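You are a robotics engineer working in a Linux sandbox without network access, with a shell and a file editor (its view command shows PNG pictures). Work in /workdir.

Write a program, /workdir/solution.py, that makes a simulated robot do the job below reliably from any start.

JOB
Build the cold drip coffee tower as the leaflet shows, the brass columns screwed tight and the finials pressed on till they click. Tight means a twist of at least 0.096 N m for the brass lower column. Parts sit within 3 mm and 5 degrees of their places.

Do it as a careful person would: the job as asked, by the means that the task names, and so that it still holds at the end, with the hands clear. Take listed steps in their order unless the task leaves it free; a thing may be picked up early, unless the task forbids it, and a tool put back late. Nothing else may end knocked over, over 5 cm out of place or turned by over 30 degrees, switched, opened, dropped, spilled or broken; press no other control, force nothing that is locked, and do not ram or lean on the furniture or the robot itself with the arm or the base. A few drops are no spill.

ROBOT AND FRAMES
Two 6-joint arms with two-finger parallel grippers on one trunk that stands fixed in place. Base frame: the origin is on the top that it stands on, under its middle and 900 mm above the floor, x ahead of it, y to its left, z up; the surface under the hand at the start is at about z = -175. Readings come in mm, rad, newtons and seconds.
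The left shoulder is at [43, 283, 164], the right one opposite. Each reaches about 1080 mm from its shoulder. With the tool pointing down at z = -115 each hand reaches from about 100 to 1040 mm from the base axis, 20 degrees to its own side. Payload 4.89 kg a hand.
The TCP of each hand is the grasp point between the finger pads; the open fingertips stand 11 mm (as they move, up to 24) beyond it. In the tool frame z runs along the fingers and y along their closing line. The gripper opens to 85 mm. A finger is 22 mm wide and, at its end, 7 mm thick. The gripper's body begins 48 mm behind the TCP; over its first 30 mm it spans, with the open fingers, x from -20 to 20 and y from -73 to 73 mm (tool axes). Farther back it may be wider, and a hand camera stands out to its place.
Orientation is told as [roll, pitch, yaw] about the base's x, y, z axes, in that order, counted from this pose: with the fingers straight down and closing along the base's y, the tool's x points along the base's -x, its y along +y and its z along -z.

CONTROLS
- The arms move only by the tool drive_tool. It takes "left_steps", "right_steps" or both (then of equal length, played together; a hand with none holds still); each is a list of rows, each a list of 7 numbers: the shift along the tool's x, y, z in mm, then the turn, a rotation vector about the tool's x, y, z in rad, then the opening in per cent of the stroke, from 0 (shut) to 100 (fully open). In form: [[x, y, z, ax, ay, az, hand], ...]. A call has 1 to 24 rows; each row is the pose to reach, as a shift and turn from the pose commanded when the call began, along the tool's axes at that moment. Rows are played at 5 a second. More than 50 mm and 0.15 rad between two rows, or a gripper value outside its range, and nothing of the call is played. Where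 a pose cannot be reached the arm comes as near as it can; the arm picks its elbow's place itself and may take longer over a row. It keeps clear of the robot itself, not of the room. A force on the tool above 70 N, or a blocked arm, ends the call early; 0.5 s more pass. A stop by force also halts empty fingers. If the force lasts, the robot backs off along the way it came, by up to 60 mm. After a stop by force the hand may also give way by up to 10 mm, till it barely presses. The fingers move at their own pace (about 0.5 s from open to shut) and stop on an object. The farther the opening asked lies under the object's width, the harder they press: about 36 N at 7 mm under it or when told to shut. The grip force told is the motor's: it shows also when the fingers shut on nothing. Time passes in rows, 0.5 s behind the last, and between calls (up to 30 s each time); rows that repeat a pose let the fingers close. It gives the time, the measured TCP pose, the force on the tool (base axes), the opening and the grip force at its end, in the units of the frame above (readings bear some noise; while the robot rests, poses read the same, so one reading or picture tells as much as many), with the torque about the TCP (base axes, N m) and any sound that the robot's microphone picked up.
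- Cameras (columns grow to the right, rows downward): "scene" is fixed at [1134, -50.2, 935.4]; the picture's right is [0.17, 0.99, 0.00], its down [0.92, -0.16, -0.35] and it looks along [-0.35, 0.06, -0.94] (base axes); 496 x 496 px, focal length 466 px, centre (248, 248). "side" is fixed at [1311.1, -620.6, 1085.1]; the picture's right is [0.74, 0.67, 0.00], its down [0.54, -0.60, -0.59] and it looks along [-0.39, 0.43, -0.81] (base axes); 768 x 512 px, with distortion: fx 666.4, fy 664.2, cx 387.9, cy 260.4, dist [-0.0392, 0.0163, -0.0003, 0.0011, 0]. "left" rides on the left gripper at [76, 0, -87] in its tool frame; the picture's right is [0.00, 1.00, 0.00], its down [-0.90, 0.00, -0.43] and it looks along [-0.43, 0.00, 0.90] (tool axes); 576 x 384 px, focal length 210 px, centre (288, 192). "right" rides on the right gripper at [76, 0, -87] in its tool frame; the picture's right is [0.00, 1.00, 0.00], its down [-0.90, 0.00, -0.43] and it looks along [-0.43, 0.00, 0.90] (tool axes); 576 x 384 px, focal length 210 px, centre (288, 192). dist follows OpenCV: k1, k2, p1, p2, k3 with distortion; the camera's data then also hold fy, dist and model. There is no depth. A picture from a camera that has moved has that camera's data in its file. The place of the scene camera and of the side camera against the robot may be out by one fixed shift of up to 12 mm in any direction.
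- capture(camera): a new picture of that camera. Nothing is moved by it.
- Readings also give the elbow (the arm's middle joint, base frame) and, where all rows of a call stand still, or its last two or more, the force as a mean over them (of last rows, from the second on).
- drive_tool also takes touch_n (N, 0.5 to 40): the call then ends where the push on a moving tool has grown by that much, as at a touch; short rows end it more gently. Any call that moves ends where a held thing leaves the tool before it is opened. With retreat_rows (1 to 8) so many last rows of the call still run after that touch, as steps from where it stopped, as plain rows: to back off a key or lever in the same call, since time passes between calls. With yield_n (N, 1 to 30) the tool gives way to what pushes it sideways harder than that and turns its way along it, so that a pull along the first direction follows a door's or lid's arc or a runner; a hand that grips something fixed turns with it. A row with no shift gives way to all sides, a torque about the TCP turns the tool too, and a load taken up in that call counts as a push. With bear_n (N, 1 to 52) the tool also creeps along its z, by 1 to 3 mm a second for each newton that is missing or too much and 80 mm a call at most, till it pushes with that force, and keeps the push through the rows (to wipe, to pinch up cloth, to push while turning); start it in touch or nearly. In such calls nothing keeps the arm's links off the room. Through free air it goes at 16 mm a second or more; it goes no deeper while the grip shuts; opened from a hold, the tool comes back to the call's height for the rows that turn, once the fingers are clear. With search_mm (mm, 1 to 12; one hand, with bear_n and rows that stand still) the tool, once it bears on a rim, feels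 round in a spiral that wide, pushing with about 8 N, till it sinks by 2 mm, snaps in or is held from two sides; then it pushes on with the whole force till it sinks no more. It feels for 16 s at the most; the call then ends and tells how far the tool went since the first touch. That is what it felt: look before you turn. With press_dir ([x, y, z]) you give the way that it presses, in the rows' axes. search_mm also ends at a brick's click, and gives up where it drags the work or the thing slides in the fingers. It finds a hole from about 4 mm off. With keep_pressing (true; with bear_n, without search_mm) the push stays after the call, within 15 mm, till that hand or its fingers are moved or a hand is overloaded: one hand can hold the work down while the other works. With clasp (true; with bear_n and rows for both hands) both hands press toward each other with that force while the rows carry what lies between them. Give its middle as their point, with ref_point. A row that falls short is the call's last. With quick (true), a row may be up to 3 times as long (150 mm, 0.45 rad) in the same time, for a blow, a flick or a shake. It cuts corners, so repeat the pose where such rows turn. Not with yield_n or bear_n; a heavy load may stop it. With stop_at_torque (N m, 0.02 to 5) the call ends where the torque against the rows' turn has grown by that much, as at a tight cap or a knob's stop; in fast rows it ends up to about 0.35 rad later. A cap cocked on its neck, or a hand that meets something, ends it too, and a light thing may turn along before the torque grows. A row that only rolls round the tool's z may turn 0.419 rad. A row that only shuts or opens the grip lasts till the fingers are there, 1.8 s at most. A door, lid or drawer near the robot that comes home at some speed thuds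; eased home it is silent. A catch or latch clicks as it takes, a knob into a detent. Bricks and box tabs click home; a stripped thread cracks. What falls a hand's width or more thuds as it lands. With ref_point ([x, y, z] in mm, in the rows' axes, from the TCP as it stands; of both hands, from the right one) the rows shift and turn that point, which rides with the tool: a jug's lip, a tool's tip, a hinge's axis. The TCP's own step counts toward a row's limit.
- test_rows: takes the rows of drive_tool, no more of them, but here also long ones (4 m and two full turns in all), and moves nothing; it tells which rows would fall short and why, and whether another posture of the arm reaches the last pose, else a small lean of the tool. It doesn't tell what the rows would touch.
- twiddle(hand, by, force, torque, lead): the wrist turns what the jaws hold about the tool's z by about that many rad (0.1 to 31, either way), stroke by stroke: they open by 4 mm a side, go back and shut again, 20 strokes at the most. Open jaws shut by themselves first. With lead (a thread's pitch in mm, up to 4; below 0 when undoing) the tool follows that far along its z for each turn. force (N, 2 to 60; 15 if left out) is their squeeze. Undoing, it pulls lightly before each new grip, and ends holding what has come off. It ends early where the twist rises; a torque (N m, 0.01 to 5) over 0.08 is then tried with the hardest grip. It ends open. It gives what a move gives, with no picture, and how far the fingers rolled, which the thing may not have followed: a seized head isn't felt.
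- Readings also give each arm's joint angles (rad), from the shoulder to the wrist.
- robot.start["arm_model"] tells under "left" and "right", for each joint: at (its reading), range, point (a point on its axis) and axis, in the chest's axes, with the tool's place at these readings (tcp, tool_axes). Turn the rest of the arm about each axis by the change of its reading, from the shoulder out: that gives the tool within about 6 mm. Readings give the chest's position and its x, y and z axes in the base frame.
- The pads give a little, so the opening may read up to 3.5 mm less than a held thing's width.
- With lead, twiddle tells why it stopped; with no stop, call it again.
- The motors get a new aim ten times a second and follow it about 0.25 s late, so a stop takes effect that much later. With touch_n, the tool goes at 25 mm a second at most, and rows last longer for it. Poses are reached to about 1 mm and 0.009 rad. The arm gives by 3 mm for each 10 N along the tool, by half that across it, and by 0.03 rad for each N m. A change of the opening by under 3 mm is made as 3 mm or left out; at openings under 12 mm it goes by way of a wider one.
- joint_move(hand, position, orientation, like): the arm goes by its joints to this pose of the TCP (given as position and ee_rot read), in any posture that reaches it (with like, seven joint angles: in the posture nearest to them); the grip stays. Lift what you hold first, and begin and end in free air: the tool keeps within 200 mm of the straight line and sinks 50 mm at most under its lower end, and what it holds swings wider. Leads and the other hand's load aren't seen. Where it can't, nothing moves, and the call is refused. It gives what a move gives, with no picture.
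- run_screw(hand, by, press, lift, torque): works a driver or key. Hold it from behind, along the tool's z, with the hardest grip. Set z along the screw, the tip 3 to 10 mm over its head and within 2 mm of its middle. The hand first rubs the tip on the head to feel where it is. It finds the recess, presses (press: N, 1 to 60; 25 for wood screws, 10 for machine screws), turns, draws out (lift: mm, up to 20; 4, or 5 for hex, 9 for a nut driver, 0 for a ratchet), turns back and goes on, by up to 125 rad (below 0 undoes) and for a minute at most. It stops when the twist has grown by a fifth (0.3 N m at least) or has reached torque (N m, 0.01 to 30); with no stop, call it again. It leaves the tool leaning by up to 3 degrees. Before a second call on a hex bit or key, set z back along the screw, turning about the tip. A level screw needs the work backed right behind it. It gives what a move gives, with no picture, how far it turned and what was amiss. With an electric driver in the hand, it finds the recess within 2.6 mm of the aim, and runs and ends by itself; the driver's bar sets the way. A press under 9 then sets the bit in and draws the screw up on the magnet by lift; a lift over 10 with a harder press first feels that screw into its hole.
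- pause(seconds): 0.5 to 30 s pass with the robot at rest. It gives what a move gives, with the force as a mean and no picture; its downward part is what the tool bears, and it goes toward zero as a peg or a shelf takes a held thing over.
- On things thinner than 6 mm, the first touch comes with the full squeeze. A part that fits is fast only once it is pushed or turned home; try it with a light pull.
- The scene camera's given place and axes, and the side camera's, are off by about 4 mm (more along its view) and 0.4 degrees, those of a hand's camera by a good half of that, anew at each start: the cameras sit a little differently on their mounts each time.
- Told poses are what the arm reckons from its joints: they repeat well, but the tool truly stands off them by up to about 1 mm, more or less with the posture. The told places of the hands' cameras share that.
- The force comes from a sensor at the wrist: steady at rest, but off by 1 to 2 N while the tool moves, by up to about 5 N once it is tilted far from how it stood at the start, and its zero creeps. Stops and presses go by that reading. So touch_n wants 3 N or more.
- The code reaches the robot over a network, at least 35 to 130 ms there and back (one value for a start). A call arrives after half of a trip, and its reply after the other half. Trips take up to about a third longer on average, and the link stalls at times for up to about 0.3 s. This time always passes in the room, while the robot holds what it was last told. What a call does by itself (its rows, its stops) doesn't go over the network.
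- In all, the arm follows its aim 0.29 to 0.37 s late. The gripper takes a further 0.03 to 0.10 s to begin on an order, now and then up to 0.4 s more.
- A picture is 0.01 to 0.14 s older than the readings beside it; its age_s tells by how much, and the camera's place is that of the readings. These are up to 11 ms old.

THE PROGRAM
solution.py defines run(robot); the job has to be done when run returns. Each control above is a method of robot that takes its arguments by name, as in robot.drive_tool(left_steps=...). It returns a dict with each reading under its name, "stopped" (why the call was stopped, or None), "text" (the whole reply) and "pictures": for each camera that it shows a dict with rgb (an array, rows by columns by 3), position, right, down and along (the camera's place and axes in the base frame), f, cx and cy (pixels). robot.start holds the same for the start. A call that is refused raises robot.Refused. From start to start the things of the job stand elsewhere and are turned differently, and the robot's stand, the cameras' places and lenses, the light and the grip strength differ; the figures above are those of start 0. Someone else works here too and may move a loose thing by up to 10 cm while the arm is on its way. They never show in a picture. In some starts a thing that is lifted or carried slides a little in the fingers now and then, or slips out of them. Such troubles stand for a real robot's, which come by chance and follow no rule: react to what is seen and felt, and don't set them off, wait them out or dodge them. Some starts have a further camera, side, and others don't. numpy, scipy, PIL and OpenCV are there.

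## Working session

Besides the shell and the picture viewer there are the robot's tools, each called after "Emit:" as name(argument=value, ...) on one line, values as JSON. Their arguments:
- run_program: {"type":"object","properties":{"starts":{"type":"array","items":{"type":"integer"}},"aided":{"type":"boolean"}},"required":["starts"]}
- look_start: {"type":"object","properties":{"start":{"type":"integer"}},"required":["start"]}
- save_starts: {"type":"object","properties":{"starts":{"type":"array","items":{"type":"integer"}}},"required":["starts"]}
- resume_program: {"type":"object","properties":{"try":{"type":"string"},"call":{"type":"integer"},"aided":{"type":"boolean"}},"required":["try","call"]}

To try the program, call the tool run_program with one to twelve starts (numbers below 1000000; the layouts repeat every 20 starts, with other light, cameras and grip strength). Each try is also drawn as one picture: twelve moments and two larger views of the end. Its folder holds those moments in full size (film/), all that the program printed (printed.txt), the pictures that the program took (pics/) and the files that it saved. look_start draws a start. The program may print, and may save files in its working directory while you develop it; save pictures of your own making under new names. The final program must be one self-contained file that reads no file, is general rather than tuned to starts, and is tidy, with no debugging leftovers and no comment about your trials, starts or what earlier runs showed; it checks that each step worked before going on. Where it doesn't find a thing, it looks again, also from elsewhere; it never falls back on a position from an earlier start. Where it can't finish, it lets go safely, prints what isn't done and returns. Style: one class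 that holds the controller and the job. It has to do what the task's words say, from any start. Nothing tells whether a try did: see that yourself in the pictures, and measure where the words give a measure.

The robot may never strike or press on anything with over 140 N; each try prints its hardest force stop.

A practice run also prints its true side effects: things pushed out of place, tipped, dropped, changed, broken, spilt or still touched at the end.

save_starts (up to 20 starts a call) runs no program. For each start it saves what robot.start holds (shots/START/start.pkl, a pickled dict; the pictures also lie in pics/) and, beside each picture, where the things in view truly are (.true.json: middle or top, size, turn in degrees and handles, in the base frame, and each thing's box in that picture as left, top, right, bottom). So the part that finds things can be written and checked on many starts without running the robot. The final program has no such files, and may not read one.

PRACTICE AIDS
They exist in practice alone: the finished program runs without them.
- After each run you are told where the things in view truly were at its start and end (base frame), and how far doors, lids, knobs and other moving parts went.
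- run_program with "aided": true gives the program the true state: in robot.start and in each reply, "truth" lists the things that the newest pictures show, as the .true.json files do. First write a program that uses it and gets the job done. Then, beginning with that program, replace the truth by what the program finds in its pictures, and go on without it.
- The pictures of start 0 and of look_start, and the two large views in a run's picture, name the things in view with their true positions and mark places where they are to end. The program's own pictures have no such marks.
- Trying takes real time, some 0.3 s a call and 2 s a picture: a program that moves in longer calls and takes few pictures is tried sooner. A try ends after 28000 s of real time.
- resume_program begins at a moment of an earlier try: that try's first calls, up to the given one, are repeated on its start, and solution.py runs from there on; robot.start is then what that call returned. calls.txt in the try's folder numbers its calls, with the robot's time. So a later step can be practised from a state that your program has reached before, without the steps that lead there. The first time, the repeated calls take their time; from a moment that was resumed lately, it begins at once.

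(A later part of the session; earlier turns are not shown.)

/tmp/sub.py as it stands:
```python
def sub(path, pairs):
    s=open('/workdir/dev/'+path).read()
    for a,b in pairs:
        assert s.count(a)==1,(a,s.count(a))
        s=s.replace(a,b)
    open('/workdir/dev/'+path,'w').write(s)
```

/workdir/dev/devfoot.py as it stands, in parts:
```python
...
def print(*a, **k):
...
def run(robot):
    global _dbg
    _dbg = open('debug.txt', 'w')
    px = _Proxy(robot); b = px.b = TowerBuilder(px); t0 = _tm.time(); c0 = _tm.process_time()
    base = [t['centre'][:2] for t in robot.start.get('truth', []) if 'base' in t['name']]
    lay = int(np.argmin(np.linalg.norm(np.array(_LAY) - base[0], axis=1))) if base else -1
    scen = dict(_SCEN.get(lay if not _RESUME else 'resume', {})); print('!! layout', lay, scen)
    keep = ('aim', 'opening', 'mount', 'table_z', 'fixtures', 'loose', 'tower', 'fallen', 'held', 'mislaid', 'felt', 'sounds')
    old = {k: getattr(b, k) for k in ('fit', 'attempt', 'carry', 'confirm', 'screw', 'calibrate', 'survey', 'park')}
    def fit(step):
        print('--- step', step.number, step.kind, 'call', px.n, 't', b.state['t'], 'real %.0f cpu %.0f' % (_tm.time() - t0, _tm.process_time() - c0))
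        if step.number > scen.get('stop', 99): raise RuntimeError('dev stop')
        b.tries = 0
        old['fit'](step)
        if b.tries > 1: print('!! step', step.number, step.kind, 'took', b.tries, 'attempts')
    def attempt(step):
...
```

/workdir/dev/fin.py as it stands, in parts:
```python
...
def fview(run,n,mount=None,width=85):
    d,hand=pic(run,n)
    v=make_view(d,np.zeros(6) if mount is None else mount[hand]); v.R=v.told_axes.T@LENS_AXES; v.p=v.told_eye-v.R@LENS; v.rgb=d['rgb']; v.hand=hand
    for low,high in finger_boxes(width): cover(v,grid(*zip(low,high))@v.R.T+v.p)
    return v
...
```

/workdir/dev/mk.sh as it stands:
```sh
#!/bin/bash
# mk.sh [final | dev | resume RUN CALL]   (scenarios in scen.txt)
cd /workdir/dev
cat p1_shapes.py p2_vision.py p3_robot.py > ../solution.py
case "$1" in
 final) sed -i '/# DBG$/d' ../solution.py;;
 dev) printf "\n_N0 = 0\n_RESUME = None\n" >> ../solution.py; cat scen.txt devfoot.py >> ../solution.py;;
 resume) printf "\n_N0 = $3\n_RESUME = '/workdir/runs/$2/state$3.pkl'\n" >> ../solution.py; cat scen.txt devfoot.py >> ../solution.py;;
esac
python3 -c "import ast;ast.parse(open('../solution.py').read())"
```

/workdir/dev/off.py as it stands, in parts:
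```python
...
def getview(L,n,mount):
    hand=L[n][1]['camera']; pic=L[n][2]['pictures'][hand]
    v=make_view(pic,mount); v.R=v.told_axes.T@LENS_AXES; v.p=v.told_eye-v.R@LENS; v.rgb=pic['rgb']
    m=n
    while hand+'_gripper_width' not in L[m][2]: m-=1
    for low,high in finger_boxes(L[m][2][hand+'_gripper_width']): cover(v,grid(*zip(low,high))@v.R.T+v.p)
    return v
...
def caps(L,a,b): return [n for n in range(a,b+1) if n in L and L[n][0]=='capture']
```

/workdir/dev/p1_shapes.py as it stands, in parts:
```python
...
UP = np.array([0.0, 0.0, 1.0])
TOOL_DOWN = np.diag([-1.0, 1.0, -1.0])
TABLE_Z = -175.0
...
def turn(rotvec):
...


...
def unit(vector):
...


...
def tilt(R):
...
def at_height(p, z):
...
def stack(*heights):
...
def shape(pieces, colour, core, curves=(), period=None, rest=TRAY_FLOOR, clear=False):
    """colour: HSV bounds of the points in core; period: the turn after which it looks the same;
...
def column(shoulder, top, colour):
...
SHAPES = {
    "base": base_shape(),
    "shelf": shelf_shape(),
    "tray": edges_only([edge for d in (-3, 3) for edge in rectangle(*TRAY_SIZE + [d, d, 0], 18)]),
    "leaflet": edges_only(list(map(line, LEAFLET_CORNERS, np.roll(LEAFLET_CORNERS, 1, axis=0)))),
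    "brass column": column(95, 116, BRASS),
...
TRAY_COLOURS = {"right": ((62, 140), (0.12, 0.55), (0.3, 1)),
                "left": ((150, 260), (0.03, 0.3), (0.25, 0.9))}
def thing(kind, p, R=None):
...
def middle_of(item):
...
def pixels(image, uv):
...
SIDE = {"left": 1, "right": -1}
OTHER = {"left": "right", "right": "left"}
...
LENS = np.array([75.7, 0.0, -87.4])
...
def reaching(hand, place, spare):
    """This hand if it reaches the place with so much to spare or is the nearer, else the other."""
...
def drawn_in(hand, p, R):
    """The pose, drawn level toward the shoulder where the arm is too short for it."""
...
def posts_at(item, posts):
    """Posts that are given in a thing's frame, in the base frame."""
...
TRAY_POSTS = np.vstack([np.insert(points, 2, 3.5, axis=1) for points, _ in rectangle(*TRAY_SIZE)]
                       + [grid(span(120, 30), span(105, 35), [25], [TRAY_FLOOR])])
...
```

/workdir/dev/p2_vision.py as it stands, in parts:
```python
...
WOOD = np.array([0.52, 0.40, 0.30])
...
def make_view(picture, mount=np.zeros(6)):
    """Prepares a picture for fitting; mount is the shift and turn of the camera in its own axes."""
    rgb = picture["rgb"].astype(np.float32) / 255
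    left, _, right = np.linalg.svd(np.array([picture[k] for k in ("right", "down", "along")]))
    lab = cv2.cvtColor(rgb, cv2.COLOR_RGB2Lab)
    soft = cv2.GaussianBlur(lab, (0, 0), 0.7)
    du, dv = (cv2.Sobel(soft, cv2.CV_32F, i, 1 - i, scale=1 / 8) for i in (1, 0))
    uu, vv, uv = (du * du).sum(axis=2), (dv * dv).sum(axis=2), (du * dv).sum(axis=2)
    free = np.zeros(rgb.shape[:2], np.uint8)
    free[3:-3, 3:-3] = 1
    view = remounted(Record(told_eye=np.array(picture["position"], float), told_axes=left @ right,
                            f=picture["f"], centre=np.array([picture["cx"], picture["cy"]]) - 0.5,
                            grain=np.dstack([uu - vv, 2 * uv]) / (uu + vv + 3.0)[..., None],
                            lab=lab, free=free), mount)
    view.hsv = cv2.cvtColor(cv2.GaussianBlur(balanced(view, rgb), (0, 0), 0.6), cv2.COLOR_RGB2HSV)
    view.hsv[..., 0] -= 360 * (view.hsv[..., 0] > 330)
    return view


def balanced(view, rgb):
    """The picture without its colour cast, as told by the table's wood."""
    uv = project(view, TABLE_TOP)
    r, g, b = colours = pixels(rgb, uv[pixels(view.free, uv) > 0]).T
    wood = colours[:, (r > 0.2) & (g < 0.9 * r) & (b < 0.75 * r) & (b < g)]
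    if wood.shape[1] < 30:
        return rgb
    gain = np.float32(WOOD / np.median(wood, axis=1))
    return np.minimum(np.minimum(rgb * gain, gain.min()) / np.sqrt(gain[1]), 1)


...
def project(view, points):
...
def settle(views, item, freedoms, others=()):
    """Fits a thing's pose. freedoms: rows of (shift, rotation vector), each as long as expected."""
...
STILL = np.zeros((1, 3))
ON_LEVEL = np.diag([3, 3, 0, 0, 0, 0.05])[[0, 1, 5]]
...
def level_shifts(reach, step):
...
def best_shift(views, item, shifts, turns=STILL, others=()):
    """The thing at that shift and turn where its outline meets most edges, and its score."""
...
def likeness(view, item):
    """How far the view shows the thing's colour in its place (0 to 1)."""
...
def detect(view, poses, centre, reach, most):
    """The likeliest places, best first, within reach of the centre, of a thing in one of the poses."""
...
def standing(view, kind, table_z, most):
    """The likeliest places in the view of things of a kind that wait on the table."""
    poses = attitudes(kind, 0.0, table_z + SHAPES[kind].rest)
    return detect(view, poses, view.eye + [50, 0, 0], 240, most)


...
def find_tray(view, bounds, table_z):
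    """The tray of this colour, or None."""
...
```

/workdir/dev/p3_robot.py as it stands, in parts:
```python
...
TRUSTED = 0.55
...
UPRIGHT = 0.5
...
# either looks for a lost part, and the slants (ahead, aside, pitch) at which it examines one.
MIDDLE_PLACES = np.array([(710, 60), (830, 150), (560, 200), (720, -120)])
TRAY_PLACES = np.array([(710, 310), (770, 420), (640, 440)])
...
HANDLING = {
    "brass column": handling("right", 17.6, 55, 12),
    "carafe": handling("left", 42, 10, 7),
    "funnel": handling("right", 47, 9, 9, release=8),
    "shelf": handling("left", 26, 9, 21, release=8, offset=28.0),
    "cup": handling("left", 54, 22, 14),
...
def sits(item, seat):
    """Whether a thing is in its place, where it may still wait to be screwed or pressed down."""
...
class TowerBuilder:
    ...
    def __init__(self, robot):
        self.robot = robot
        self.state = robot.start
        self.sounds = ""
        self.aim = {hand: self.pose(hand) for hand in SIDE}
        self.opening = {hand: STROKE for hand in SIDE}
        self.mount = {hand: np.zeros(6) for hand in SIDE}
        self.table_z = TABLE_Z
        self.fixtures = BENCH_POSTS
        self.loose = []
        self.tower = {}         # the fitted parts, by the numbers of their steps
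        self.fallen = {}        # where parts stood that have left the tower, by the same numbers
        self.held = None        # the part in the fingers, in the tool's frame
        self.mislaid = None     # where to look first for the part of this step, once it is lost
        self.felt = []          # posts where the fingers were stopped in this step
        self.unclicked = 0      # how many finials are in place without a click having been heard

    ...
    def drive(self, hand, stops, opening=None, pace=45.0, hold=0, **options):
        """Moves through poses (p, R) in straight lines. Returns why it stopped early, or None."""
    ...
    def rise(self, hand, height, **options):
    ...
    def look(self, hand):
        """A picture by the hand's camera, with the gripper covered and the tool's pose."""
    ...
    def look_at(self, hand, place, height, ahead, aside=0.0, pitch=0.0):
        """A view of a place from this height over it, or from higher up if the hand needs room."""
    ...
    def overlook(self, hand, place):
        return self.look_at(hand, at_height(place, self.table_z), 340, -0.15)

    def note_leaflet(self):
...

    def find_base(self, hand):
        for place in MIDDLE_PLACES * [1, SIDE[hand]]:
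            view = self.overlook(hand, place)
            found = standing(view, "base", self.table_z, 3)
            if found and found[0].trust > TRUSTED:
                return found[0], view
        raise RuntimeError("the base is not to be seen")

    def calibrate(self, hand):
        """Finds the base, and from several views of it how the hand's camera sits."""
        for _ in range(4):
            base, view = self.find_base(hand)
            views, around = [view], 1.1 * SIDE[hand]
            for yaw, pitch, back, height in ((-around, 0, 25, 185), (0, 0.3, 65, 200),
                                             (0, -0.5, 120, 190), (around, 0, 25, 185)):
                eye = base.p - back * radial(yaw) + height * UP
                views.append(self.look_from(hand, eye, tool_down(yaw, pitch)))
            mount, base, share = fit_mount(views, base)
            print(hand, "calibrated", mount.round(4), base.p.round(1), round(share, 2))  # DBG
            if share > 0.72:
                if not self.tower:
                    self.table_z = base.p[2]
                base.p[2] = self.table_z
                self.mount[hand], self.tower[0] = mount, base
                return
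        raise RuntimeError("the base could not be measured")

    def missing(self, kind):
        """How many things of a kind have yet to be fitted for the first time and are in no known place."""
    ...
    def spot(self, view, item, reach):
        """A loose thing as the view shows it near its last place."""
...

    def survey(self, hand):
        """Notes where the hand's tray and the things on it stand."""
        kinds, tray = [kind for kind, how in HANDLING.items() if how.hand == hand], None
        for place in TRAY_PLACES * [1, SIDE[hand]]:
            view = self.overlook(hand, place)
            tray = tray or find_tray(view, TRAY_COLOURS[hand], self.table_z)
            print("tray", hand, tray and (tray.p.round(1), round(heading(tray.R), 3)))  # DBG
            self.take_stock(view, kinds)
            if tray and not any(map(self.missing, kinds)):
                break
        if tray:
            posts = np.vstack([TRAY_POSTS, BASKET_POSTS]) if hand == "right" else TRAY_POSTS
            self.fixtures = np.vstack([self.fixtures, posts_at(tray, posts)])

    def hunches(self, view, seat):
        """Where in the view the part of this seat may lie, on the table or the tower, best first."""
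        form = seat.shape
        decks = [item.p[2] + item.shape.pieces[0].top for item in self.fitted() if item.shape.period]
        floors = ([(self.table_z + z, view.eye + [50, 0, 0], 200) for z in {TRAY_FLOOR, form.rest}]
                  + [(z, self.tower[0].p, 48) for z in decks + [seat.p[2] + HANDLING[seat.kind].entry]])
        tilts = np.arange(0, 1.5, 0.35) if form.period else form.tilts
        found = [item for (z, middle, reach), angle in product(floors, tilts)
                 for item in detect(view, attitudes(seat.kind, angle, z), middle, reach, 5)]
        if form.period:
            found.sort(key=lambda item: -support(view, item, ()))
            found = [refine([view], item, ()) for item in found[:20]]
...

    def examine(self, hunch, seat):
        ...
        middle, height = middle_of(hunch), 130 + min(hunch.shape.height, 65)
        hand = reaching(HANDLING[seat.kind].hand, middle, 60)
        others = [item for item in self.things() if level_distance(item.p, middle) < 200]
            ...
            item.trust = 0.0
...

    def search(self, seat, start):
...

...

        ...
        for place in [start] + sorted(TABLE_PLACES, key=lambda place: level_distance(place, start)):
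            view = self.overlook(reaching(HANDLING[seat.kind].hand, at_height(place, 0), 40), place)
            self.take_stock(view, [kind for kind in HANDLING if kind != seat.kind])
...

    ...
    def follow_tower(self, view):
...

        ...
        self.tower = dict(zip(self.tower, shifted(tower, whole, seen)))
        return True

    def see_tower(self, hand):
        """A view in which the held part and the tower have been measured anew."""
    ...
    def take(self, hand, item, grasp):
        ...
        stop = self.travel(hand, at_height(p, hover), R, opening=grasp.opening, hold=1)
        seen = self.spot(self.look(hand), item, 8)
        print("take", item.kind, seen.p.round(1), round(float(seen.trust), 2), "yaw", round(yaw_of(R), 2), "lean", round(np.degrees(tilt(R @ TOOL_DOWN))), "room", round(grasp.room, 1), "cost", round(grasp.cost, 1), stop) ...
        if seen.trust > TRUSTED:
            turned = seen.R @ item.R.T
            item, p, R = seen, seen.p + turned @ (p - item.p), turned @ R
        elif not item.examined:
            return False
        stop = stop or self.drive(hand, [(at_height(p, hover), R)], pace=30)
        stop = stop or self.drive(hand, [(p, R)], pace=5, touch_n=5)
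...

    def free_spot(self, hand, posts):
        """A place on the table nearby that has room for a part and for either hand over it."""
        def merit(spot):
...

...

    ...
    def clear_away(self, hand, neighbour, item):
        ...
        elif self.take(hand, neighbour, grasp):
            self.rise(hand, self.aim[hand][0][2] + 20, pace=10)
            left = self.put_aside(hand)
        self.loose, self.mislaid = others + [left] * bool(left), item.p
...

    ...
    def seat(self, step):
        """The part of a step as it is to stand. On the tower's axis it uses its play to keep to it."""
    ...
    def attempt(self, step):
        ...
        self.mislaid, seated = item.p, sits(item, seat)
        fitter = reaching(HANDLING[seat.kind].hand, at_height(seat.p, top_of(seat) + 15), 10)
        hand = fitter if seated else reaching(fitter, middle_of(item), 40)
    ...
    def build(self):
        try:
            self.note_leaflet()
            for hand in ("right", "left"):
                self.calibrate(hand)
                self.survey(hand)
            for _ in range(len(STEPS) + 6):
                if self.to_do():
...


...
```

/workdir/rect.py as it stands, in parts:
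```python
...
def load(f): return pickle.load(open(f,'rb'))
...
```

```bash
cd /workdir; grep -v "pic #" runs/050_start245/debug.txt | head -70 | cut -c1-220
```

```text
!! layout -1 {'stop': 13}
 -- attempt 1 call 268
  examined shelf [741.6 -38.7 -59.2] tilt 51.4 az 122 bottom -118.8 trust 0.6 5 views
  tower [1.  1.1 0. ] -0.002 0.69
take shelf [743.9 -40.2 -61.7] 0.74 yaw -0.91 lean 26 room 10.0 cost 56.6 None
  width 26.9 None
  held [-52.4  -0.   -3.5] was [-53.3   0.   -3.5] tilt [-0.  -0.  -0.1] 0.83 
aside [ 510.   -90.  -146.6] yaw 0.0 lean 20 part tilt 5.9 room 6.0 cost 7.6
      #292 drive_tool ['heard: thud, thud']
  down [-1.1  1.  -2.2] 26.9
 -- attempt 2 call 297
  hunches [([559.0, -90.0, -171.0], 0, 0.83, 62), ([559.0, -90.0, -169.0], 2, 0.84, 61), ([559.0, -90.0, -169.0], 2, 0.82, 62), ([557.0, -89.0, -162.0], 27, 0.6, 38), ([558.0, -90.0, -162.0], 10, 0.61, 35)]
  examined shelf [ 559.7  -89.7 -170.9] tilt 0.0 az 52 bottom -174.9 trust 0.84 5 views
  tower [-0.2  0.2  0. ] 0.004 0.67
!! fallen 11 black column
--- step 11 black column call 311 t 848.5 real 267 cpu 104
 -- attempt 1 call 311
  examined black column [751.2 -58.3 -46.1] tilt 116.8 az -101 bottom -71.1 trust 0.0 5 views
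  hunches [([772.0, 92.0, -162.0], 90, 0.53, 5), ([639.0, -201.0, -162.0], 90, 0.44, 5), ([621.0, -202.0, -162.0], 90, 0.42, 4), ([714.0, -137.0, -43.0], 90, 0.4, 4)]
  examined black column [ 771.7   87.3 -157.8] tilt 104.8 az -101 bottom -174.3 trust 0.72 5 views
take black column [ 779.4  132.5 -145.4] 0.63 yaw 1.38 lean 9 room 10.0 cost 36.1 None
  width 17.5 None
  held [-52.2  -0.1  -7.2] was [-52.6   0.   -7.1] tilt [ 0. -0.  0.] 0.53 
aside [ 440.3 -210.5 -144.3] yaw 1.8 lean 32 part tilt 82.1 room 10.0 cost 71.6
      #345 drive_tool ['heard: thud', 'stopped in row 7 (right hand): the held thing left the tool; the commanded pose is now the measured one']
 -- attempt 2 call 347
  hunches [([781.0, 82.0, -162.0], 90, 0.66, 11), ([788.0, 97.0, -162.0], 90, 0.59, 7), ([726.0, -80.0, -29.0], 90, 0.4, 4), ([725.0, -92.0, -43.0], 90, 0.4, 4), ([771.0, 60.0, -162.0], 90, 0.39, 4)]
  examined black column [ 781.6   83.4 -158.1] tilt 103.8 az -113 bottom -174.2 trust 0.72 5 views
take black column [ 799.4  126.  -146.6] 0.7 yaw 1.16 lean 0 room 8.9 cost 33.6 None
  width 17.5 None
  held [-53.5   0.1   1.9] was [-52.6   0.    1.9] tilt [ 0. -0.  0.] 0.73 
aside [ 440.9 -209.  -145.5] yaw -2.4 lean 20 part tilt 83.7 room 8.9 cost 71.4
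  down [-0.5 -0.3 -0.5] 17.5
 -- attempt 3 call 375
  hunches [([442.0, -217.0, -162.0], 90, 0.76, 18), ([429.0, -228.0, -162.0], 90, 0.65, 12), ([422.0, -235.0, -162.0], 90, 0.49, 5), ([452.0, -207.0, -162.0], 90, 0.48, 5), ([583.0, -0.0, -162.0], 90, 0.4, 2)]
  examined black column [ 442.4 -216.8 -164.6] tilt 90.0 az 43 bottom -173.4 trust 0.69 5 views
take black column [ 407.9 -250.5 -164.6] 0.6 yaw 0.75 lean 52 room 9.2 cost 10.5 None
  width 17.5 None
  held [28.5  0.2 62.3] was [28.4  0.  62.3] tilt [0. 0. 0.] 0.62 
aside [ 429.5 -197.1 -107.9] yaw -0.9 lean 39 part tilt 0.2 room 10.0 cost 1.5
  down [ 0.3  0.4 -0.1] 17.5
 -- attempt 4 call 404
  hunches [([441.0, -210.0, -122.0], 0, 0.75, 14), ([457.0, -154.0, -162.0], 90, 0.38, 2), ([792.0, -157.0, -146.0], 90, 0.4, 2), ([738.0, -153.0, -146.0], 90, 0.38, 1), ([583.0, 4.0, -162.0], 90, 0.37, 1)]
  examined black column [ 441.3 -210.4 -126. ] tilt 0.0 az -82 bottom -174.5 trust 0.81 5 views
take black column [ 441.7 -210.3 -174.5] 0.78 yaw 0.0 lean 0 room 10.0 cost 0.0 None
  width 18.0 None
  held [ 0.5 -0.2 71.3] was [ 0.4 -0.  71.3] tilt [-0.  -0.1 -0. ] 0.74 
carry black column yaw -0.26 room 12.0
  held [ 0.4 -0.2 71.6] was [ 0.5 -0.2 71.3] tilt [ 0.   0.2 -0. ] 0.75 
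  tower [-1.  -1.2  0. ] -0.0 0.71
  part brass column [ 739.8  -40.2 -154.3] [ 0.5 -0.1] 0.005 0.78
  touch None [-0.7  0.2  1.4] [3.3, 1.1, 1.5]
  tower [0.  0.1 0. ] -0.0 0.74
  part black column [739.6 -40.  -51.3] [-0.2  0. ] -0.0 0.81
!! step 11 black column took 4 attempts
--- step 13 shelf call 432 t 1182.0 real 694 cpu 222
 -- attempt 1 call 432
take shelf [ 559.6  -89.4 -174.9] 0.82 yaw -0.52 lean 0 room 6.3 cost 6.0 None
  width 24.0 None
  held [-0.6 27.7 26.3] was [-0.6 28.  26.3] tilt [-0.1  0.  -0.4] 0.89 
carry shelf yaw -1.38 room 12.0
  held [-0.4 27.6 26. ] was [-0.6 27.7 26.3] tilt [0.2 0.3 0.1] 0.82 
  tower [1.  1.4 0. ] -0.007 0.71
  part black column [838.8 -72.4 -51.3] [-0.  -0.1] -0.003 0.96
  part black column [740.4 -38.6 -51.3] [-0.5 -0.2] -0.007 0.8
  part black column [ 758.3 -142.3  -51.3] [-2. -2.] -0.003 0.0
  touch None [ 0.1 -0.8  1.1] [-0.1, -1.0, -0.2]
  tower [ 0.2 -0.3  0. ] -0.001 0.76
  part shelf [780.2 -84.1  28.7] [ 0.1 -0.1] 0.19 0.86
--- step 14 finial call 449 t 1211.2 real 729 cpu 223
```

```bash
cd /workdir; cat > /tmp/e5.py <<'E'
exec(open('/tmp/sub.py').read())
sub('p3_robot.py',[
('''    def free_spot(self, hand, posts):
''','''    def lift(self, hand, item):
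        """Raises a gripped part a little. A slanting shelf is first eased toward the level, since
        it binds if it hangs on a column."""
        p, R = self.aim[hand]
        if item.kind == "shelf" and tilt(item.R) > UPRIGHT:
            ease, middle = turn(0.16 * unit(np.cross(item.R[:, 2], UP))), middle_of(item)
            self.drive(hand, [(middle + ease @ (p - middle) + 5 * UP, ease @ R)], pace=3)
        self.rise(hand, self.aim[hand][0][2] + 20, pace=10)

    def free_spot(self, hand, posts):
'''),
('''            self.rise(hand, self.aim[hand][0][2] + 20, pace=10)
            left = ''','''            self.lift(hand, neighbour)
            left = '''),
('''            self.rise(hand, self.aim[hand][0][2] + 20, pace=10)
            done = ''','''            self.lift(hand, item)
            done = '''),
])
E
python3 /tmp/e5.py; dev/mk.sh resume 032_start245 268
```

```text
(no output)
```

Emit:
resume_program(try="032_start245", call=268)

```text
start 245: the program ran to its end; ended at 871 s after 60 calls; force stops 0; side effects: none; picture: runs/051_start245/film.png
truly, at the start (base frame, mm): coffee tower base middle [779.0, -84.0, -159.0], turned -79.0 degrees; small coffee carafe middle [616.0, 337.0, -138.0], turned 85.0 degrees; carafe funnel middle [754.0, -431.0, -161.0], turned 92.0 degrees; black upper column middle [679.0, -429.0, -122.0], turned 92.0 degrees; black upper column middle [676.0, -344.0, -122.0], turned 92.0 degrees; black upper column middle [673.0, -259.0, -122.0], turned 92.0 degrees; walnut tower shelf middle [618.0, 196.0, -155.0], turned 85.0 degrees; walnut tower shelf middle [772.0, 293.0, -155.0], turned 85.0 degrees; amber grounds cup middle [691.0, 330.0, -141.0], turned 85.0 degrees; white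 filter disc middle [824.0, -424.0, -155.0], turned 92.0 degrees; steel drip spreader middle [821.0, -339.0, -159.0], turned 92.0 degrees; blue water chamber middle [745.0, 154.0, -136.0], turned 85.0 degrees; red drip valve middle [818.0, 148.0, -149.0], turned 85.0 degrees; walnut chamber lid middle [818.0, -254.0, -158.0], turned 92.0 degrees; brass lower column middle [609.0, -431.0, -113.0], turned 92.0 degrees; brass lower column middle [606.0, -346.0, -113.0], turned 92.0 degrees
truly, at the end (base frame, mm): coffee tower base middle [779.0, -84.0, -159.0], turned -79.0 degrees; small coffee carafe middle [779.0, -85.0, -122.0], turned 95.0 degrees; carafe funnel middle [779.0, -85.0, -88.0], turned 160.0 degrees; black upper column middle [760.0, -141.0, -3.0], turned 74.0 degrees; black upper column middle [740.0, -39.0, -3.0], turned 68.0 degrees; black upper column middle [838.0, -73.0, -3.0], turned 88.0 degrees; walnut tower shelf middle [769.0, -72.0, -56.0], turned 41.0 degrees; walnut tower shelf middle [769.0, -73.0, 32.0], turned 41.0 degrees; amber grounds cup middle [778.0, -83.0, -36.0], turned 86.0 degrees; steel drip spreader middle [777.0, -82.0, -1.0], turned 92.0 degrees; blue water chamber middle [745.0, 154.0, -136.0], turned 85.0 degrees; red drip valve middle [818.0, 148.0, -149.0], turned 85.0 degrees; walnut chamber lid middle [818.0, -254.0, -158.0], turned 92.0 degrees; brass lower column middle [760.0, -141.0, -97.0], turned 101.0 degrees; brass lower column middle [740.0, -39.0, -97.0], turned 101.0 degrees; brass lower column middle [838.0, -72.0, -97.0], turned 100.0 degrees
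!! layout -1 {'stop': 13}
!! Traceback (most recent call last):
  File "solution.py", line 1882, in run
    if b.to_do(): b.fit(b.to_do()[0])
                  ~~~~~^^^^^^^^^^^^^^
  File "solution.py", line 1839, in fit
    if step.number > scen.get('stop', 99): raise RuntimeError('dev stop')
                                           ^^^^^^^^^^^^^^^^^^^^^^^^^^^^^^
RuntimeError: dev stop

!! end call 328 sim 871 real 293 cpu 94
```

Emit:
save_starts(starts=[252,5063])

```text
shots/252: start.pkl, pics/000_scene.true.json, pics/000_right.true.json, pics/000_left.true.json, pics/000_side.true.json
shots/5063: start.pkl, pics/000_scene.true.json, pics/000_right.true.json, pics/000_left.true.json, pics/000_side.true.json
```

```bash
cd /workdir; cat > /tmp/o1.py <<'E'
exec(open('/workdir/dev/fin.py').read())
for s in (252,5063):
    f=f'/workdir/shots/{s}/pics/000_left.png'; j=json.load(open(f[:-4]+'.json')); j['rgb']=cv2.imread(f)[...,::-1].copy(); v=make_view(j); v.rgb=j['rgb']
    T=json.load(open(f[:-4]+'.true.json')); T=T if isinstance(T,list) else T.get('things',T)
    for t in T:
        kind=[k for k in ('base','shelf','valve','carafe','chamber','cup') if k in t['name'] and 'funnel' not in t['name'] and 'lid' not in t['name']]
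        if not kind: continue
        k=kind[0]; c=t.get('centre') or t.get('middle')
        it=thing(k,[c[0],c[1],-175+SHAPES[k].rest])
        it=best_shift([v],it,level_shifts(20 if k=='shelf' else 8,1),stack(*np.arange(0,SHAPES[k].period or .04,.04)))[0]
        it,share=settle([v],it,[*ON_LEVEL,(0,0,3,0,0,0)])
        uv=project(v,it.shape.core@it.R.T+it.p)
        print(s,k,'share',round(share,2),'score',round(float(best_shift([v],it,STILL)[1]),2),'like',round(likeness(v,it),2),np.median(pixels(v.rgb,uv),axis=0),np.median(pixels(v.hsv,uv),axis=0).round(2))
E
python3 /tmp/o1.py
```

```text
252 base share 0.51 score 0.78 like 1.0 [255. 255. 217.] [57.96  0.16  0.71]
252 carafe share 0.18 score 0.17 like 1.0 [255. 255. 255.] [59.99  0.    0.71]
252 shelf share 0.95 score 0.95 like 1.0 [254.5 194.  148.5] [28.71  0.42  0.71]
252 shelf share 0.92 score 0.93 like 0.95 [255. 203. 154.] [32.97  0.4   0.71]
252 cup share 0.62 score 0.72 like 1.0 [255.  238.5 160. ] [54.52  0.37  0.71]
252 chamber share 0.29 score 0.51 like 1.0 [246.5 255.  255. ] [1.7506e+02 2.0000e-02 7.1000e-01]
252 valve share 0.74 score 0.65 like 1.0 [252.5 113.5 108. ] [3.94 0.57 0.71]
5063 base share 0.49 score 0.78 like 1.0 [255.  255.  221.5] [59.55  0.14  0.72]
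5063 carafe share 0.41 score 0.48 like 1.0 [254. 255. 255.] [60.    0.    0.72]
5063 shelf share 0.96 score 0.93 like 1.0 [213.5 173.  143.5] [25.41  0.4   0.68]
5063 shelf share 0.89 score 0.91 like 1.0 [220.  177.5 143.5] [25.53  0.43  0.7 ]
5063 cup share 0.78 score 0.77 like 1.0 [254.  195.5 124. ] [36.92  0.5   0.72]
5063 chamber share 0.58 score 0.68 like 1.0 [193.5 254.  255. ] [1.8e+02 1.4e-01 7.2e-01]
5063 valve share 0.61 score 0.6 like 1.0 [250. 107. 111.] [2.46 0.54 0.72]
```

```bash
cd /workdir; cat > /tmp/e6.py <<'E'
exec(open('/tmp/sub.py').read())
sub('p2_vision.py',[
('''    view.hsv = cv2.cvtColor(cv2.GaussianBlur(balanced(view, rgb), (0, 0), 0.6), cv2.COLOR_RGB2HSV)
    view.hsv[..., 0] -= 360 * (view.hsv[..., 0] > 330)
    return view


def balanced(view, rgb):
    """The picture without its colour cast, as told by the table's wood."""
''','''    gain = colour_gain(view, rgb)
    balanced = np.minimum(np.minimum(rgb * gain, gain.min()) / np.sqrt(gain[1]), 1)
    view.hsv = cv2.cvtColor(cv2.GaussianBlur(balanced, (0, 0), 0.6), cv2.COLOR_RGB2HSV)
    view.hsv[..., 0] -= 360 * (view.hsv[..., 0] > 330)
    view.overexposed = gain[1] < 0.64
    return view


def colour_gain(view, rgb):
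    """The factors that take the picture's colour cast out, as told by the table's wood."""
'''),
('''    if wood.shape[1] < 30:
        return rgb
    gain = np.float32(WOOD / np.median(wood, axis=1))
    return np.minimum(np.minimum(rgb * gain, gain.min()) / np.sqrt(gain[1]), 1)
''','''    return np.float32(WOOD / (np.median(wood, axis=1) if wood.shape[1] >= 30 else WOOD))
'''),
('''    return detect(view, poses, view.eye + [50, 0, 0], 240, most)''','''    return detect(view, poses, view.place, 240, most)'''),
])
sub('p3_robot.py',[
('''        self.table_z = TABLE_Z
''','''        self.blind = []         # the hands whose cameras give no usable pictures
        self.table_z = TABLE_Z
'''),
('''        return self.look_at(hand, at_height(place, self.table_z), 340, -0.15)
''','''        view = self.look_at(hand, at_height(place, self.table_z), 340, -0.15)
        view.place = place
        return view

    def seeing(self, hand, place, spare):
        """The hand that reaches the place, or the other one if that hand's camera is of no use."""
        hand = reaching(hand, place, spare)
        return OTHER[hand] if hand in self.blind else hand
'''),
('''    def find_base(self, hand):
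        for place in MIDDLE_PLACES * [1, SIDE[hand]]:
            view = self.overlook(hand, place)
            found = standing(view, "base", self.table_z, 3)
            if found and found[0].trust > TRUSTED:
                return found[0], view
        raise RuntimeError("the base is not to be seen")

    def calibrate(self, hand):
        """Finds the base, and from several views of it how the hand's camera sits."""
        for _ in range(4):
            base, view = self.find_base(hand)
            views, around = [view], 1.1 * SIDE[hand]
''','''    def calibrate(self, hand):
        """Finds the base, and from several views of it how the hand's camera sits. Returns whether
        the camera's pictures are good enough for that."""
        for place in MIDDLE_PLACES * [1, SIDE[hand]]:
            view = self.overlook(hand, place)
            found = standing(view, "base", self.table_z, 3)
            if view.overexposed or not found or found[0].trust < TRUSTED:
                continue
            base, views, around = found[0], [view], 1.1 * SIDE[hand]
'''),
('''                return
        raise RuntimeError("the base could not be measured")
''','''                return True
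        return False
'''),
('''MIDDLE_PLACES = np.array([(710, 60), (830, 150), (560, 200), (720, -120)])''',
 '''MIDDLE_PLACES = np.array([(710, 60), (720, -120), (720, 0), (830, 150), (560, 200)])'''),
('''    def survey(self, hand):
        """Notes where the hand's tray and the things on it stand."""
        kinds, tray = [kind for kind, how in HANDLING.items() if how.hand == hand], None
        for place in TRAY_PLACES * [1, SIDE[hand]]:
            view = self.overlook(hand, place)
            tray = tray or find_tray(view, TRAY_COLOURS[hand], self.table_z)
''','''    def survey(self, hand, side):
        """Notes where the tray on this side and the things on it stand."""
        kinds, tray = [kind for kind, how in HANDLING.items() if how.hand == side], None
        for place in TRAY_PLACES * [1, SIDE[side]]:
            view = self.overlook(hand, place)
            tray = tray or find_tray(view, TRAY_COLOURS[side], self.table_z)
'''),
('''BASKET_POSTS]) if hand == "right" else TRAY_POSTS
            self.fixtures = np.vstack([self.fixtures, posts_at(tray, posts)])
''','''BASKET_POSTS]) if side == "right" else TRAY_POSTS
            self.fixtures = np.vstack([self.fixtures, posts_at(tray, posts)])

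    def look_around(self):
        """Notes where the leaflet, the base, the trays and the parts stand."""
        self.note_leaflet()
        for hand in ("right", "left"):
            if self.calibrate(hand):
                self.survey(hand, hand)
            else:
                self.blind.append(hand)
        if not self.tower:
            raise RuntimeError("the base is not to be seen")
        for side in self.blind:
            self.survey(OTHER[side], side)
'''),
('''view.eye + [50, 0, 0], 200)''','''view.place, 200)'''),
('''        hand = reaching(HANDLING[seat.kind].hand, middle, 60)''','''        hand = self.seeing(HANDLING[seat.kind].hand, middle, 60)'''),
('''self.overlook(reaching(HANDLING''','''self.overlook(self.seeing(HANDLING'''),
('''        fitter = reaching(HANDLING''','''        fitter = self.seeing(HANDLING'''),
('''        seen = self.spot(self.look(hand), item, 8)
''','''        seen = item  # DBG
        if hand not in self.blind:
            seen = self.spot(self.look(hand), item, 8)
            if seen.trust > TRUSTED:
                turned = seen.R @ item.R.T
                item, p, R = seen, seen.p + turned @ (p - item.p), turned @ R
            elif not item.examined:
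                print("not there", item.kind, seen.trust)  # DBG
                return False
'''),
('''        if seen.trust > TRUSTED:
            turned = seen.R @ item.R.T
            item, p, R = seen, seen.p + turned @ (p - item.p), turned @ R
        elif not item.examined:
            return False
        stop = stop or''','''        stop = stop or'''),
('''            self.note_leaflet()
            for hand in ("right", "left"):
                self.calibrate(hand)
                self.survey(hand)
''','''            self.look_around()
'''),
])
sub('devfoot.py',[("keep = ('aim',","keep = ('blind', 'aim',")])
sub('fin.py',[("v.hand=hand","v.hand=hand; v.place=v.eye+[50,0,0]")])
sub('off.py',[("v.rgb=pic['rgb']","v.rgb=pic['rgb']; v.place=v.eye+[50,0,0]")])
E
python3 /tmp/e6.py; python3 - <<'E'
exec(open('/workdir/dev/off.py').read())
for pl in TRAY_PLACES:
    p=at_height(pl,-175)+340*np.array([-.15,0,1])-TOOL_DOWN@LENS
    print(pl,(drawn_in('right',p,TOOL_DOWN)[0]+TOOL_DOWN@LENS).round())
import glob
G=[]
for f in sorted(glob.glob('/workdir/runs/*/log.pkl')):
    try: st,L=load(f.split('/')[-2])
    except Exception as e: continue
    for n in caps(L,4,34):
        if L[n][1]['camera']=='scene': continue
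        pic=L[n][2]['pictures'][L[n][1]['camera']]
        if abs(pic['position'][2]-165)>5: continue
        v=make_view(pic); G.append((round(float(colour_gain(v,pic['rgb'].astype(np.float32)/255)[1]),2),f.split('/')[-2],n))
G.sort(); print(len(G),G[:8])
E
echo "_SCEN = {}" > dev/scen.txt; dev/mk.sh dev
```

```text
[710 310] [588. 251. 165.]
[770 420] [559. 276. 165.]
[640 440] [488. 329. 165.]
11 [(0.85, '009_start1', 25), (0.87, '006_start0', 25), (0.92, '010_start13', 14), (0.92, '010_start13', 34), (0.94, '010_start13', 24), (1.03, '009_start1', 14), (1.09, '010_start4', 23), (1.1, '011_start115', 13)]
```

Emit:
run_program(starts=[252,5063,5044])

```text
start 252: the program ran to its end; ended at 1200 s after 398 calls; force stops 0; side effects: none; picture: runs/053_start252/film.png
truly, at the start (base frame, mm): coffee tower base middle [713.0, -73.0, -159.0], turned -157.0 degrees; small coffee carafe middle [627.0, 335.0, -138.0], turned 80.0 degrees; carafe funnel middle [744.0, -378.0, -161.0], turned 11.0 degrees; black upper column middle [675.0, -425.0, -122.0], turned 90.0 degrees; black upper column middle [675.0, -340.0, -122.0], turned 90.0 degrees; black upper column middle [675.0, -255.0, -122.0], turned 90.0 degrees; walnut tower shelf middle [617.0, 195.0, -155.0], turned 80.0 degrees; walnut tower shelf middle [779.0, 277.0, -155.0], turned 80.0 degrees; amber grounds cup middle [701.0, 322.0, -141.0], turned 80.0 degrees; white filter disc middle [820.0, -425.0, -155.0], turned 90.0 degrees; steel drip spreader middle [820.0, -340.0, -159.0], turned 90.0 degrees; blue water chamber middle [739.0, 142.0, -136.0], turned 80.0 degrees; red drip valve middle [811.0, 129.0, -149.0], turned 80.0 degrees; walnut chamber lid middle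 [820.0, -255.0, -158.0], turned 90.0 degrees; brass lower column middle [605.0, -425.0, -113.0], turned 90.0 degrees; brass lower column middle [605.0, -340.0, -113.0], turned 90.0 degrees
truly, at the end (base frame, mm): coffee tower base middle [713.0, -73.0, -159.0], turned -156.0 degrees; small coffee carafe middle [713.0, -72.0, -122.0], turned 75.0 degrees; carafe funnel middle [713.0, -72.0, -88.0], turned 7.0 degrees; black upper column middle [657.0, -62.0, -3.0], turned 84.0 degrees; black upper column middle [834.0, -135.0, -166.0], turned -106.0 degrees; black upper column middle [740.0, -123.0, -3.0], turned 106.0 degrees; walnut tower shelf middle [699.0, -70.0, -56.0], turned 84.0 degrees; walnut tower shelf middle [703.0, -64.0, 27.0], turned 85.0 degrees; amber grounds cup middle [715.0, -72.0, -36.0], turned 80.0 degrees; white filter disc middle [715.0, -70.0, -32.0], turned 90.0 degrees; steel drip spreader middle [714.0, -71.0, -1.0], turned 87.0 degrees; blue water chamber middle [739.0, 142.0, -136.0], turned 80.0 degrees; red drip valve middle [811.0, 129.0, -149.0], turned 80.0 degrees; walnut chamber lid middle [820.0, -255.0, -158.0], turned 90.0 degrees; brass lower column middle [654.0, -66.0, -97.0], turned 95.0 degrees; brass lower column middle [749.0, -24.0, -97.0], turned 97.0 degrees
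!! layout -1 {}
!! step 4 carafe took 2 attempts
!! step 6 shelf took 2 attempts
!! step 7 cup took 2 attempts
Stopped: the tower is not to be seen. Not fitted: finial, finial, finial, chamber, valve, lid
!! end call 398 sim 1200 real 1656 cpu 384

start 5063: the program ran to its end; ended at 1532 s after 594 calls; force stops 0; side effects: none; picture: runs/053_start5063/film.png
truly, at the start (base frame, mm): coffee tower base middle [659.0, -76.0, -159.0], turned 105.0 degrees; small coffee carafe middle [650.0, 346.0, -138.0], turned 85.0 degrees; carafe funnel middle [750.0, -430.0, -161.0], turned 90.0 degrees; black upper column middle [675.0, -425.0, -122.0], turned 90.0 degrees; black upper column middle [675.0, -340.0, -122.0], turned 90.0 degrees; black upper column middle [675.0, -255.0, -122.0], turned 90.0 degrees; walnut tower shelf middle [652.0, 205.0, -155.0], turned 85.0 degrees; walnut tower shelf middle [807.0, 301.0, -155.0], turned 85.0 degrees; amber grounds cup middle [725.0, 339.0, -141.0], turned 85.0 degrees; white filter disc middle [820.0, -425.0, -155.0], turned 90.0 degrees; steel drip spreader middle [820.0, -340.0, -159.0], turned 90.0 degrees; blue water chamber middle [779.0, 163.0, -136.0], turned 85.0 degrees; red drip valve middle [852.0, 156.0, -149.0], turned 85.0 degrees; walnut chamber lid middle [820.0, -255.0, -158.0], turned 90.0 degrees; brass lower column middle [605.0, -425.0, -113.0], turned 90.0 degrees; brass lower column middle [605.0, -340.0, -113.0], turned 90.0 degrees
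truly, at the end (base frame, mm): coffee tower base middle [659.0, -75.0, -159.0], turned 105.0 degrees; small coffee carafe middle [658.0, -75.0, -122.0], turned 100.0 degrees; carafe funnel middle [659.0, -75.0, -88.0], turned 145.0 degrees; black upper column middle [675.0, -17.0, -3.0], turned 80.0 degrees; black upper column middle [701.0, -118.0, -3.0], turned 80.0 degrees; black upper column middle [601.0, -91.0, -3.0], turned 90.0 degrees; walnut tower shelf middle [644.0, -79.0, -56.0], turned 105.0 degrees; walnut tower shelf middle [644.0, -79.0, 32.0], turned 105.0 degrees; amber grounds cup middle [659.0, -76.0, -36.0], turned 87.0 degrees; white filter disc middle [659.0, -76.0, -32.0], turned 90.0 degrees; steel drip spreader middle [659.0, -75.0, -1.0], turned 90.0 degrees; blue water chamber middle [658.0, -75.0, 57.0], turned 86.0 degrees; red drip valve middle [659.0, -75.0, 62.0], turned 83.0 degrees; walnut chamber lid middle [659.0, -74.0, 99.0], turned 90.0 degrees; brass lower column middle [675.0, -17.0, -97.0], turned 96.0 degrees; brass lower column middle [702.0, -118.0, -97.0], turned 98.0 degrees
!! layout -1 {}
!! step 1 brass column took 2 attempts
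!! step 4 carafe took 3 attempts
!! step 7 cup took 2 attempts
!! step 13 shelf took 3 attempts
!! step 17 chamber took 2 attempts
!! step 18 valve took 2 attempts
The tower is built.
!! end call 594 sim 1532 real 2121 cpu 401

start 5044: the program ran to its end; ended at 966 s after 420 calls; force stops 0; side effects: none; picture: runs/053_start5044/film.png
truly, at the start (base frame, mm): coffee tower base middle [730.0, -69.0, -159.0], turned 106.0 degrees; small coffee carafe middle [622.0, 329.0, -138.0], turned 91.0 degrees; carafe funnel middle [752.0, -451.0, -161.0], turned 75.0 degrees; black upper column middle [675.0, -425.0, -122.0], turned 90.0 degrees; black upper column middle [675.0, -340.0, -122.0], turned 90.0 degrees; black upper column middle [675.0, -255.0, -122.0], turned 90.0 degrees; walnut tower shelf middle [639.0, 189.0, -155.0], turned 91.0 degrees; walnut tower shelf middle [782.0, 302.0, -155.0], turned 91.0 degrees; amber grounds cup middle [697.0, 330.0, -141.0], turned 91.0 degrees; white filter disc middle [820.0, -425.0, -155.0], turned 90.0 degrees; steel drip spreader middle [820.0, -340.0, -159.0], turned 90.0 degrees; blue water chamber middle [770.0, 161.0, -136.0], turned 91.0 degrees; red drip valve middle [843.0, 163.0, -149.0], turned 91.0 degrees; walnut chamber lid middle [820.0, -255.0, -158.0], turned 90.0 degrees; brass lower column middle [605.0, -425.0, -113.0], turned 90.0 degrees; brass lower column middle [605.0, -340.0, -113.0], turned 90.0 degrees
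truly, at the end (base frame, mm): coffee tower base middle [730.0, -70.0, -159.0], turned 105.0 degrees; small coffee carafe middle [730.0, -70.0, -122.0], turned 105.0 degrees; carafe funnel middle [730.0, -70.0, -88.0], turned 83.0 degrees; black upper column middle [746.0, -13.0, -3.0], turned 81.0 degrees; black upper column middle [773.0, -113.0, -3.0], turned 80.0 degrees; black upper column middle [672.0, -86.0, -3.0], turned 90.0 degrees; walnut tower shelf middle [715.0, -75.0, -56.0], turned 106.0 degrees; walnut tower shelf middle [716.0, -75.0, 32.0], turned 105.0 degrees; amber grounds cup middle [731.0, -70.0, -36.0], turned 90.0 degrees; white filter disc middle [730.0, -70.0, -32.0], turned 91.0 degrees; steel drip spreader middle [730.0, -70.0, -1.0], turned 90.0 degrees; blue water chamber middle [730.0, -70.0, 57.0], turned 91.0 degrees; red drip valve middle [731.0, -71.0, 62.0], turned 91.0 degrees; walnut chamber lid middle [731.0, -71.0, 99.0], turned 84.0 degrees; brass lower column middle [746.0, -12.0, -97.0], turned 90.0 degrees; brass lower column middle [773.0, -112.0, -97.0], turned 94.0 degrees
!! layout -1 {}
!! step 13 shelf took 2 attempts
The tower is built.
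!! end call 420 sim 966 real 1349 cpu 98
```

```bash
cd /workdir; awk '/--- step 10 /{f=1} f' runs/053_start252/debug.txt | cut -c1-200; head -12 runs/053_start5044/debug.txt | grep -v pic; grep "calibrated" runs/053_start*/debug.txt
```

```text
--- step 10 black column call 263 t 831.8 real 1067 cpu 195
 -- attempt 1 call 263
      pic #265
take black column [ 674.4 -254.8 -171. ] 0.89 yaw 0.0 lean 0 room 10.0 cost 0.0 None
  width 18.0 None
      pic #269
  held [ 0.8 -0.2 71.5] was [ 1.   0.  71.5] tilt [-0.  -0.1  0. ] 0.9 
carry black column yaw 0.35 room 12.0
      pic #272
  held [ 1.  -0.1 71.7] was [ 0.8 -0.2 71.5] tilt [0.  0.3 0. ] 0.75 
  tower [ 0.4 -0.5  0. ] -0.003 0.7
  part brass column [ 736.5 -127.2 -155. ] [-0.2 -0.2] 0.001 0.85
  touch None [ 0.  -0.5 -0.2] [0.5, 0.4, 0.5]
      pic #279
  tower [ 0.1 -0.   0. ] -0.002 0.74
  part black column [ 736.4 -127.6  -52. ] [-0.  -0.3] -0.002 0.77
--- step 11 black column call 279 t 856.3 real 1103 cpu 196
 -- attempt 1 call 279
      pic #281
take black column [ 674.5 -339.7 -171. ] 0.9 yaw 0.0 lean 0 room 10.0 cost 0.0 None
  width 18.0 None
      pic #285
  held [-0.7 -0.  71.2] was [-0.7  0.  71.2] tilt [-0. -0.  0.] 0.81 
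carry black column yaw 0.35 room 12.0
      pic #288
  held [-0.8  0.  71.7] was [-0.7 -0.  71.2] tilt [0.  0.1 0. ] 0.85 
  tower [0.3 0.3 0. ] 0.003 0.71
  part brass column [ 747.8  -24.1 -155. ] [-0.7 -0.4] -0.001 0.73
  touch None [ 0.3 -0.7  0.8] [2.8, 0.9, 1.3]
      pic #295
  tower [-0.2 -0.2  0. ] -0.001 0.75
  part black column [748.2 -24.1 -52. ] [0.6 0.2] -0.001 0.81
--- step 12 black column call 295 t 883.7 real 1145 cpu 196
 -- attempt 1 call 295
      pic #297
take black column [ 674.4 -424.4 -171. ] 0.88 yaw 0.0 lean 0 room 10.0 cost 0.0 None
  width 18.0 None
      pic #301
  held [ 0.2  0.1 72. ] was [ 0.2  0.  72. ] tilt [ 0. -0.  0.] 0.85 
carry black column yaw 0.0 room 12.0
      pic #304
  held [ 0.1  0.  72.1] was [ 0.2  0.1 72. ] tilt [ 0. -0.  0.] 0.9 
  tower [-0.   0.3  0. ] 0.009 0.77
  part brass column [ 653.2  -65.7 -155. ] [ 0.4 -0. ] 0.007 0.87
  touch None [ 0.8 -0.5  0.4] [0.0, -0.5, 0.6]
      pic #311
  tower [-0.2 -0.4  0. ] -0.006 0.76
  part black column [653.2 -66.1 -52. ] [ 0.2 -0.4] -0.006 0.73
--- step 13 shelf call 311 t 913.0 real 1183 cpu 197
 -- attempt 1 call 311
take shelf [ 793.3  274.5 -159. ] 0.91 yaw 0.34 lean 0 room 10.0 cost 0.7 None
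  width 24.0 None
      pic #317
  held [ -0.5 -28.4  22.3] was [ -1.3 -28.   22.3] tilt [-0.2  0.1 -0. ] 0.32 
aside [ 528.7  -62.  -149.6] yaw 0.0 lean 0 part tilt 0.2 room 6.0 cost 3.0
  down [ 0.8 -0.4 -1.2] 24.0
 -- attempt 2 call 326
      pic #329
  hunches [([530.0, -90.0, -172.0], 1, 0.79, 63), ([530.0, -90.0, -171.0], 0, 0.79, 62), ([529.0, -89.0, -168.0], 4, 0.79, 62), ([530.0, -90.0, -172.0], 4, 0.77, 60), ([529.0, -89.0, -165.0], 19, 0.66
      pic #331
      pic #333
      pic #335
      pic #337
      pic #339
  examined shelf [ 529.1  -89.7 -171.2] tilt 0.0 az 45 bottom -175.2 trust 0.79 5 views
      pic #341
  tower [ 0.4 -0.1  0. ] -0.004 0.78
      pic #343
take shelf [ 529.   -89.5 -175.2] 0.82 yaw -0.02 lean 0 room 7.9 cost 5.0 None
  width 24.0 None
      pic #347
  held [ -0.1 -27.8  26.3] was [  0.6 -28.   26.3] tilt [-0.  -0.  -0.5] 0.88 
carry shelf yaw 0.4 room 12.0
      #349 drive_tool ['stopped in row 14 (right hand): the held thing left the tool; the commanded pose is now the measured one']
 -- attempt 3 call 351
      pic #353
      pic #355
      pic #357
      pic #359
      pic #361
  examined shelf [783.5  26.4 -28. ] tilt 74.5 az -13 bottom -99.8 trust 0.26 5 views
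      pic #363
  stock valve [ 810.   129.2 -171. ] 0.77
  hunches [([806.0, 26.0, -163.0], 10, 0.79, 30), ([805.0, 25.0, -160.0], 11, 0.77, 29), ([800.0, 21.0, -148.0], 13, 0.73, 30), ([800.0, 21.0, -148.0], 13, 0.71, 30), ([800.0, 21.0, -147.0], 53, 0.58,
      pic #365
      pic #367
      pic #369
      pic #371
      pic #373
  examined shelf [ 804.7   24.5 -158.7] tilt 10.7 az 16 bottom -175.5 trust 0.83 5 views
      pic #375
  tower [-0.   0.2  0. ] 0.004 0.67
      pic #377
take shelf [ 803.5   24.3 -162.6] 0.84 yaw -1.65 lean 11 room 10.0 cost 3.3 None
  width 24.0 None
      pic #382
  held [-0.  27.7 23. ] was [ 0.6 28.  23. ] tilt [-0.2 -0.1  0.2] 0.76 
carry shelf yaw -0.63 room 12.0
      pic #385
  held [-0.1 27.6 28.6] was [-0.  27.7 23. ] tilt [ 0.2 -0.1  0.1] 0.84 far
  tower [ 0.3 -0.   0. ] -0.006 0.64
  part black column [ 734.8 -129.6  -52. ] [-2. -2.] -0.003 0.0
  part black column [750.6 -24.1 -52. ] [1.9 0.2] -0.004 0.36
  part black column [649.1 -65.1 -52. ] [-4.8  0.6] -0.012 0.58
      #388 drive_tool ['heard: thud']
  touch None [-0.1 -0.4  0.7] [0.5, 0.3, -0.1]
      pic #392
  tower [1.6 5.1 0. ] 0.075 0.24
  tower moved [ 717.7  -64.1 -175. ] 0.0 0.26
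      pic #394
  tower [0.8 5.7 0. ] 0.087 0.29
  tower moved [ 717.3  -64.5 -175. ] 0.0 0.28
      pic #396
  tower [1.2 5.7 0. ] 0.077 0.37
  tower moved [ 714.1  -66.3 -175. ] 0.0 0.34
Stopped: the tower is not to be seen. Not fitted: finial, finial, finial, chamber, valve, lid
!! end call 398 sim 1200 real 1656 cpu 384
!! layout -1 {}
leaflet [ 480.  184. -175.] -0.06
right calibrated [ 6.9300e-01  2.9650e-01  2.9075e+00 -3.3000e-03  1.0000e-04 -2.5000e-03] [ 730.5  -69.  -174.6] 0.83
tray right (array([ 717.1, -339.6, -174.6]), np.float64(0.004))
  stock brass column [ 605.5 -425.5 -170.6] 0.81
runs/053_start252/debug.txt:right calibrated [-1.8657e+00  2.1800e-01  1.2570e-01 -3.0000e-04 -0.0000e+00  2.0000e-03] [ 712.4  -72.6 -175. ] 0.87
runs/053_start5044/debug.txt:right calibrated [ 6.9300e-01  2.9650e-01  2.9075e+00 -3.3000e-03  1.0000e-04 -2.5000e-03] [ 730.5  -69.  -174.6] 0.83
runs/053_start5044/debug.txt:left calibrated [ 3.8150e-01  7.4580e-01 -4.7532e+00 -3.4000e-03 -8.0000e-04 -5.0000e-04] [ 730.5  -68.8 -175.3] 0.91
runs/053_start5063/debug.txt:right calibrated [-1.1552e+00 -1.2978e+00 -6.0414e+00 -6.2000e-03 -5.2000e-03  1.5000e-03] [ 659.7  -76.1 -173.7] 0.91
```

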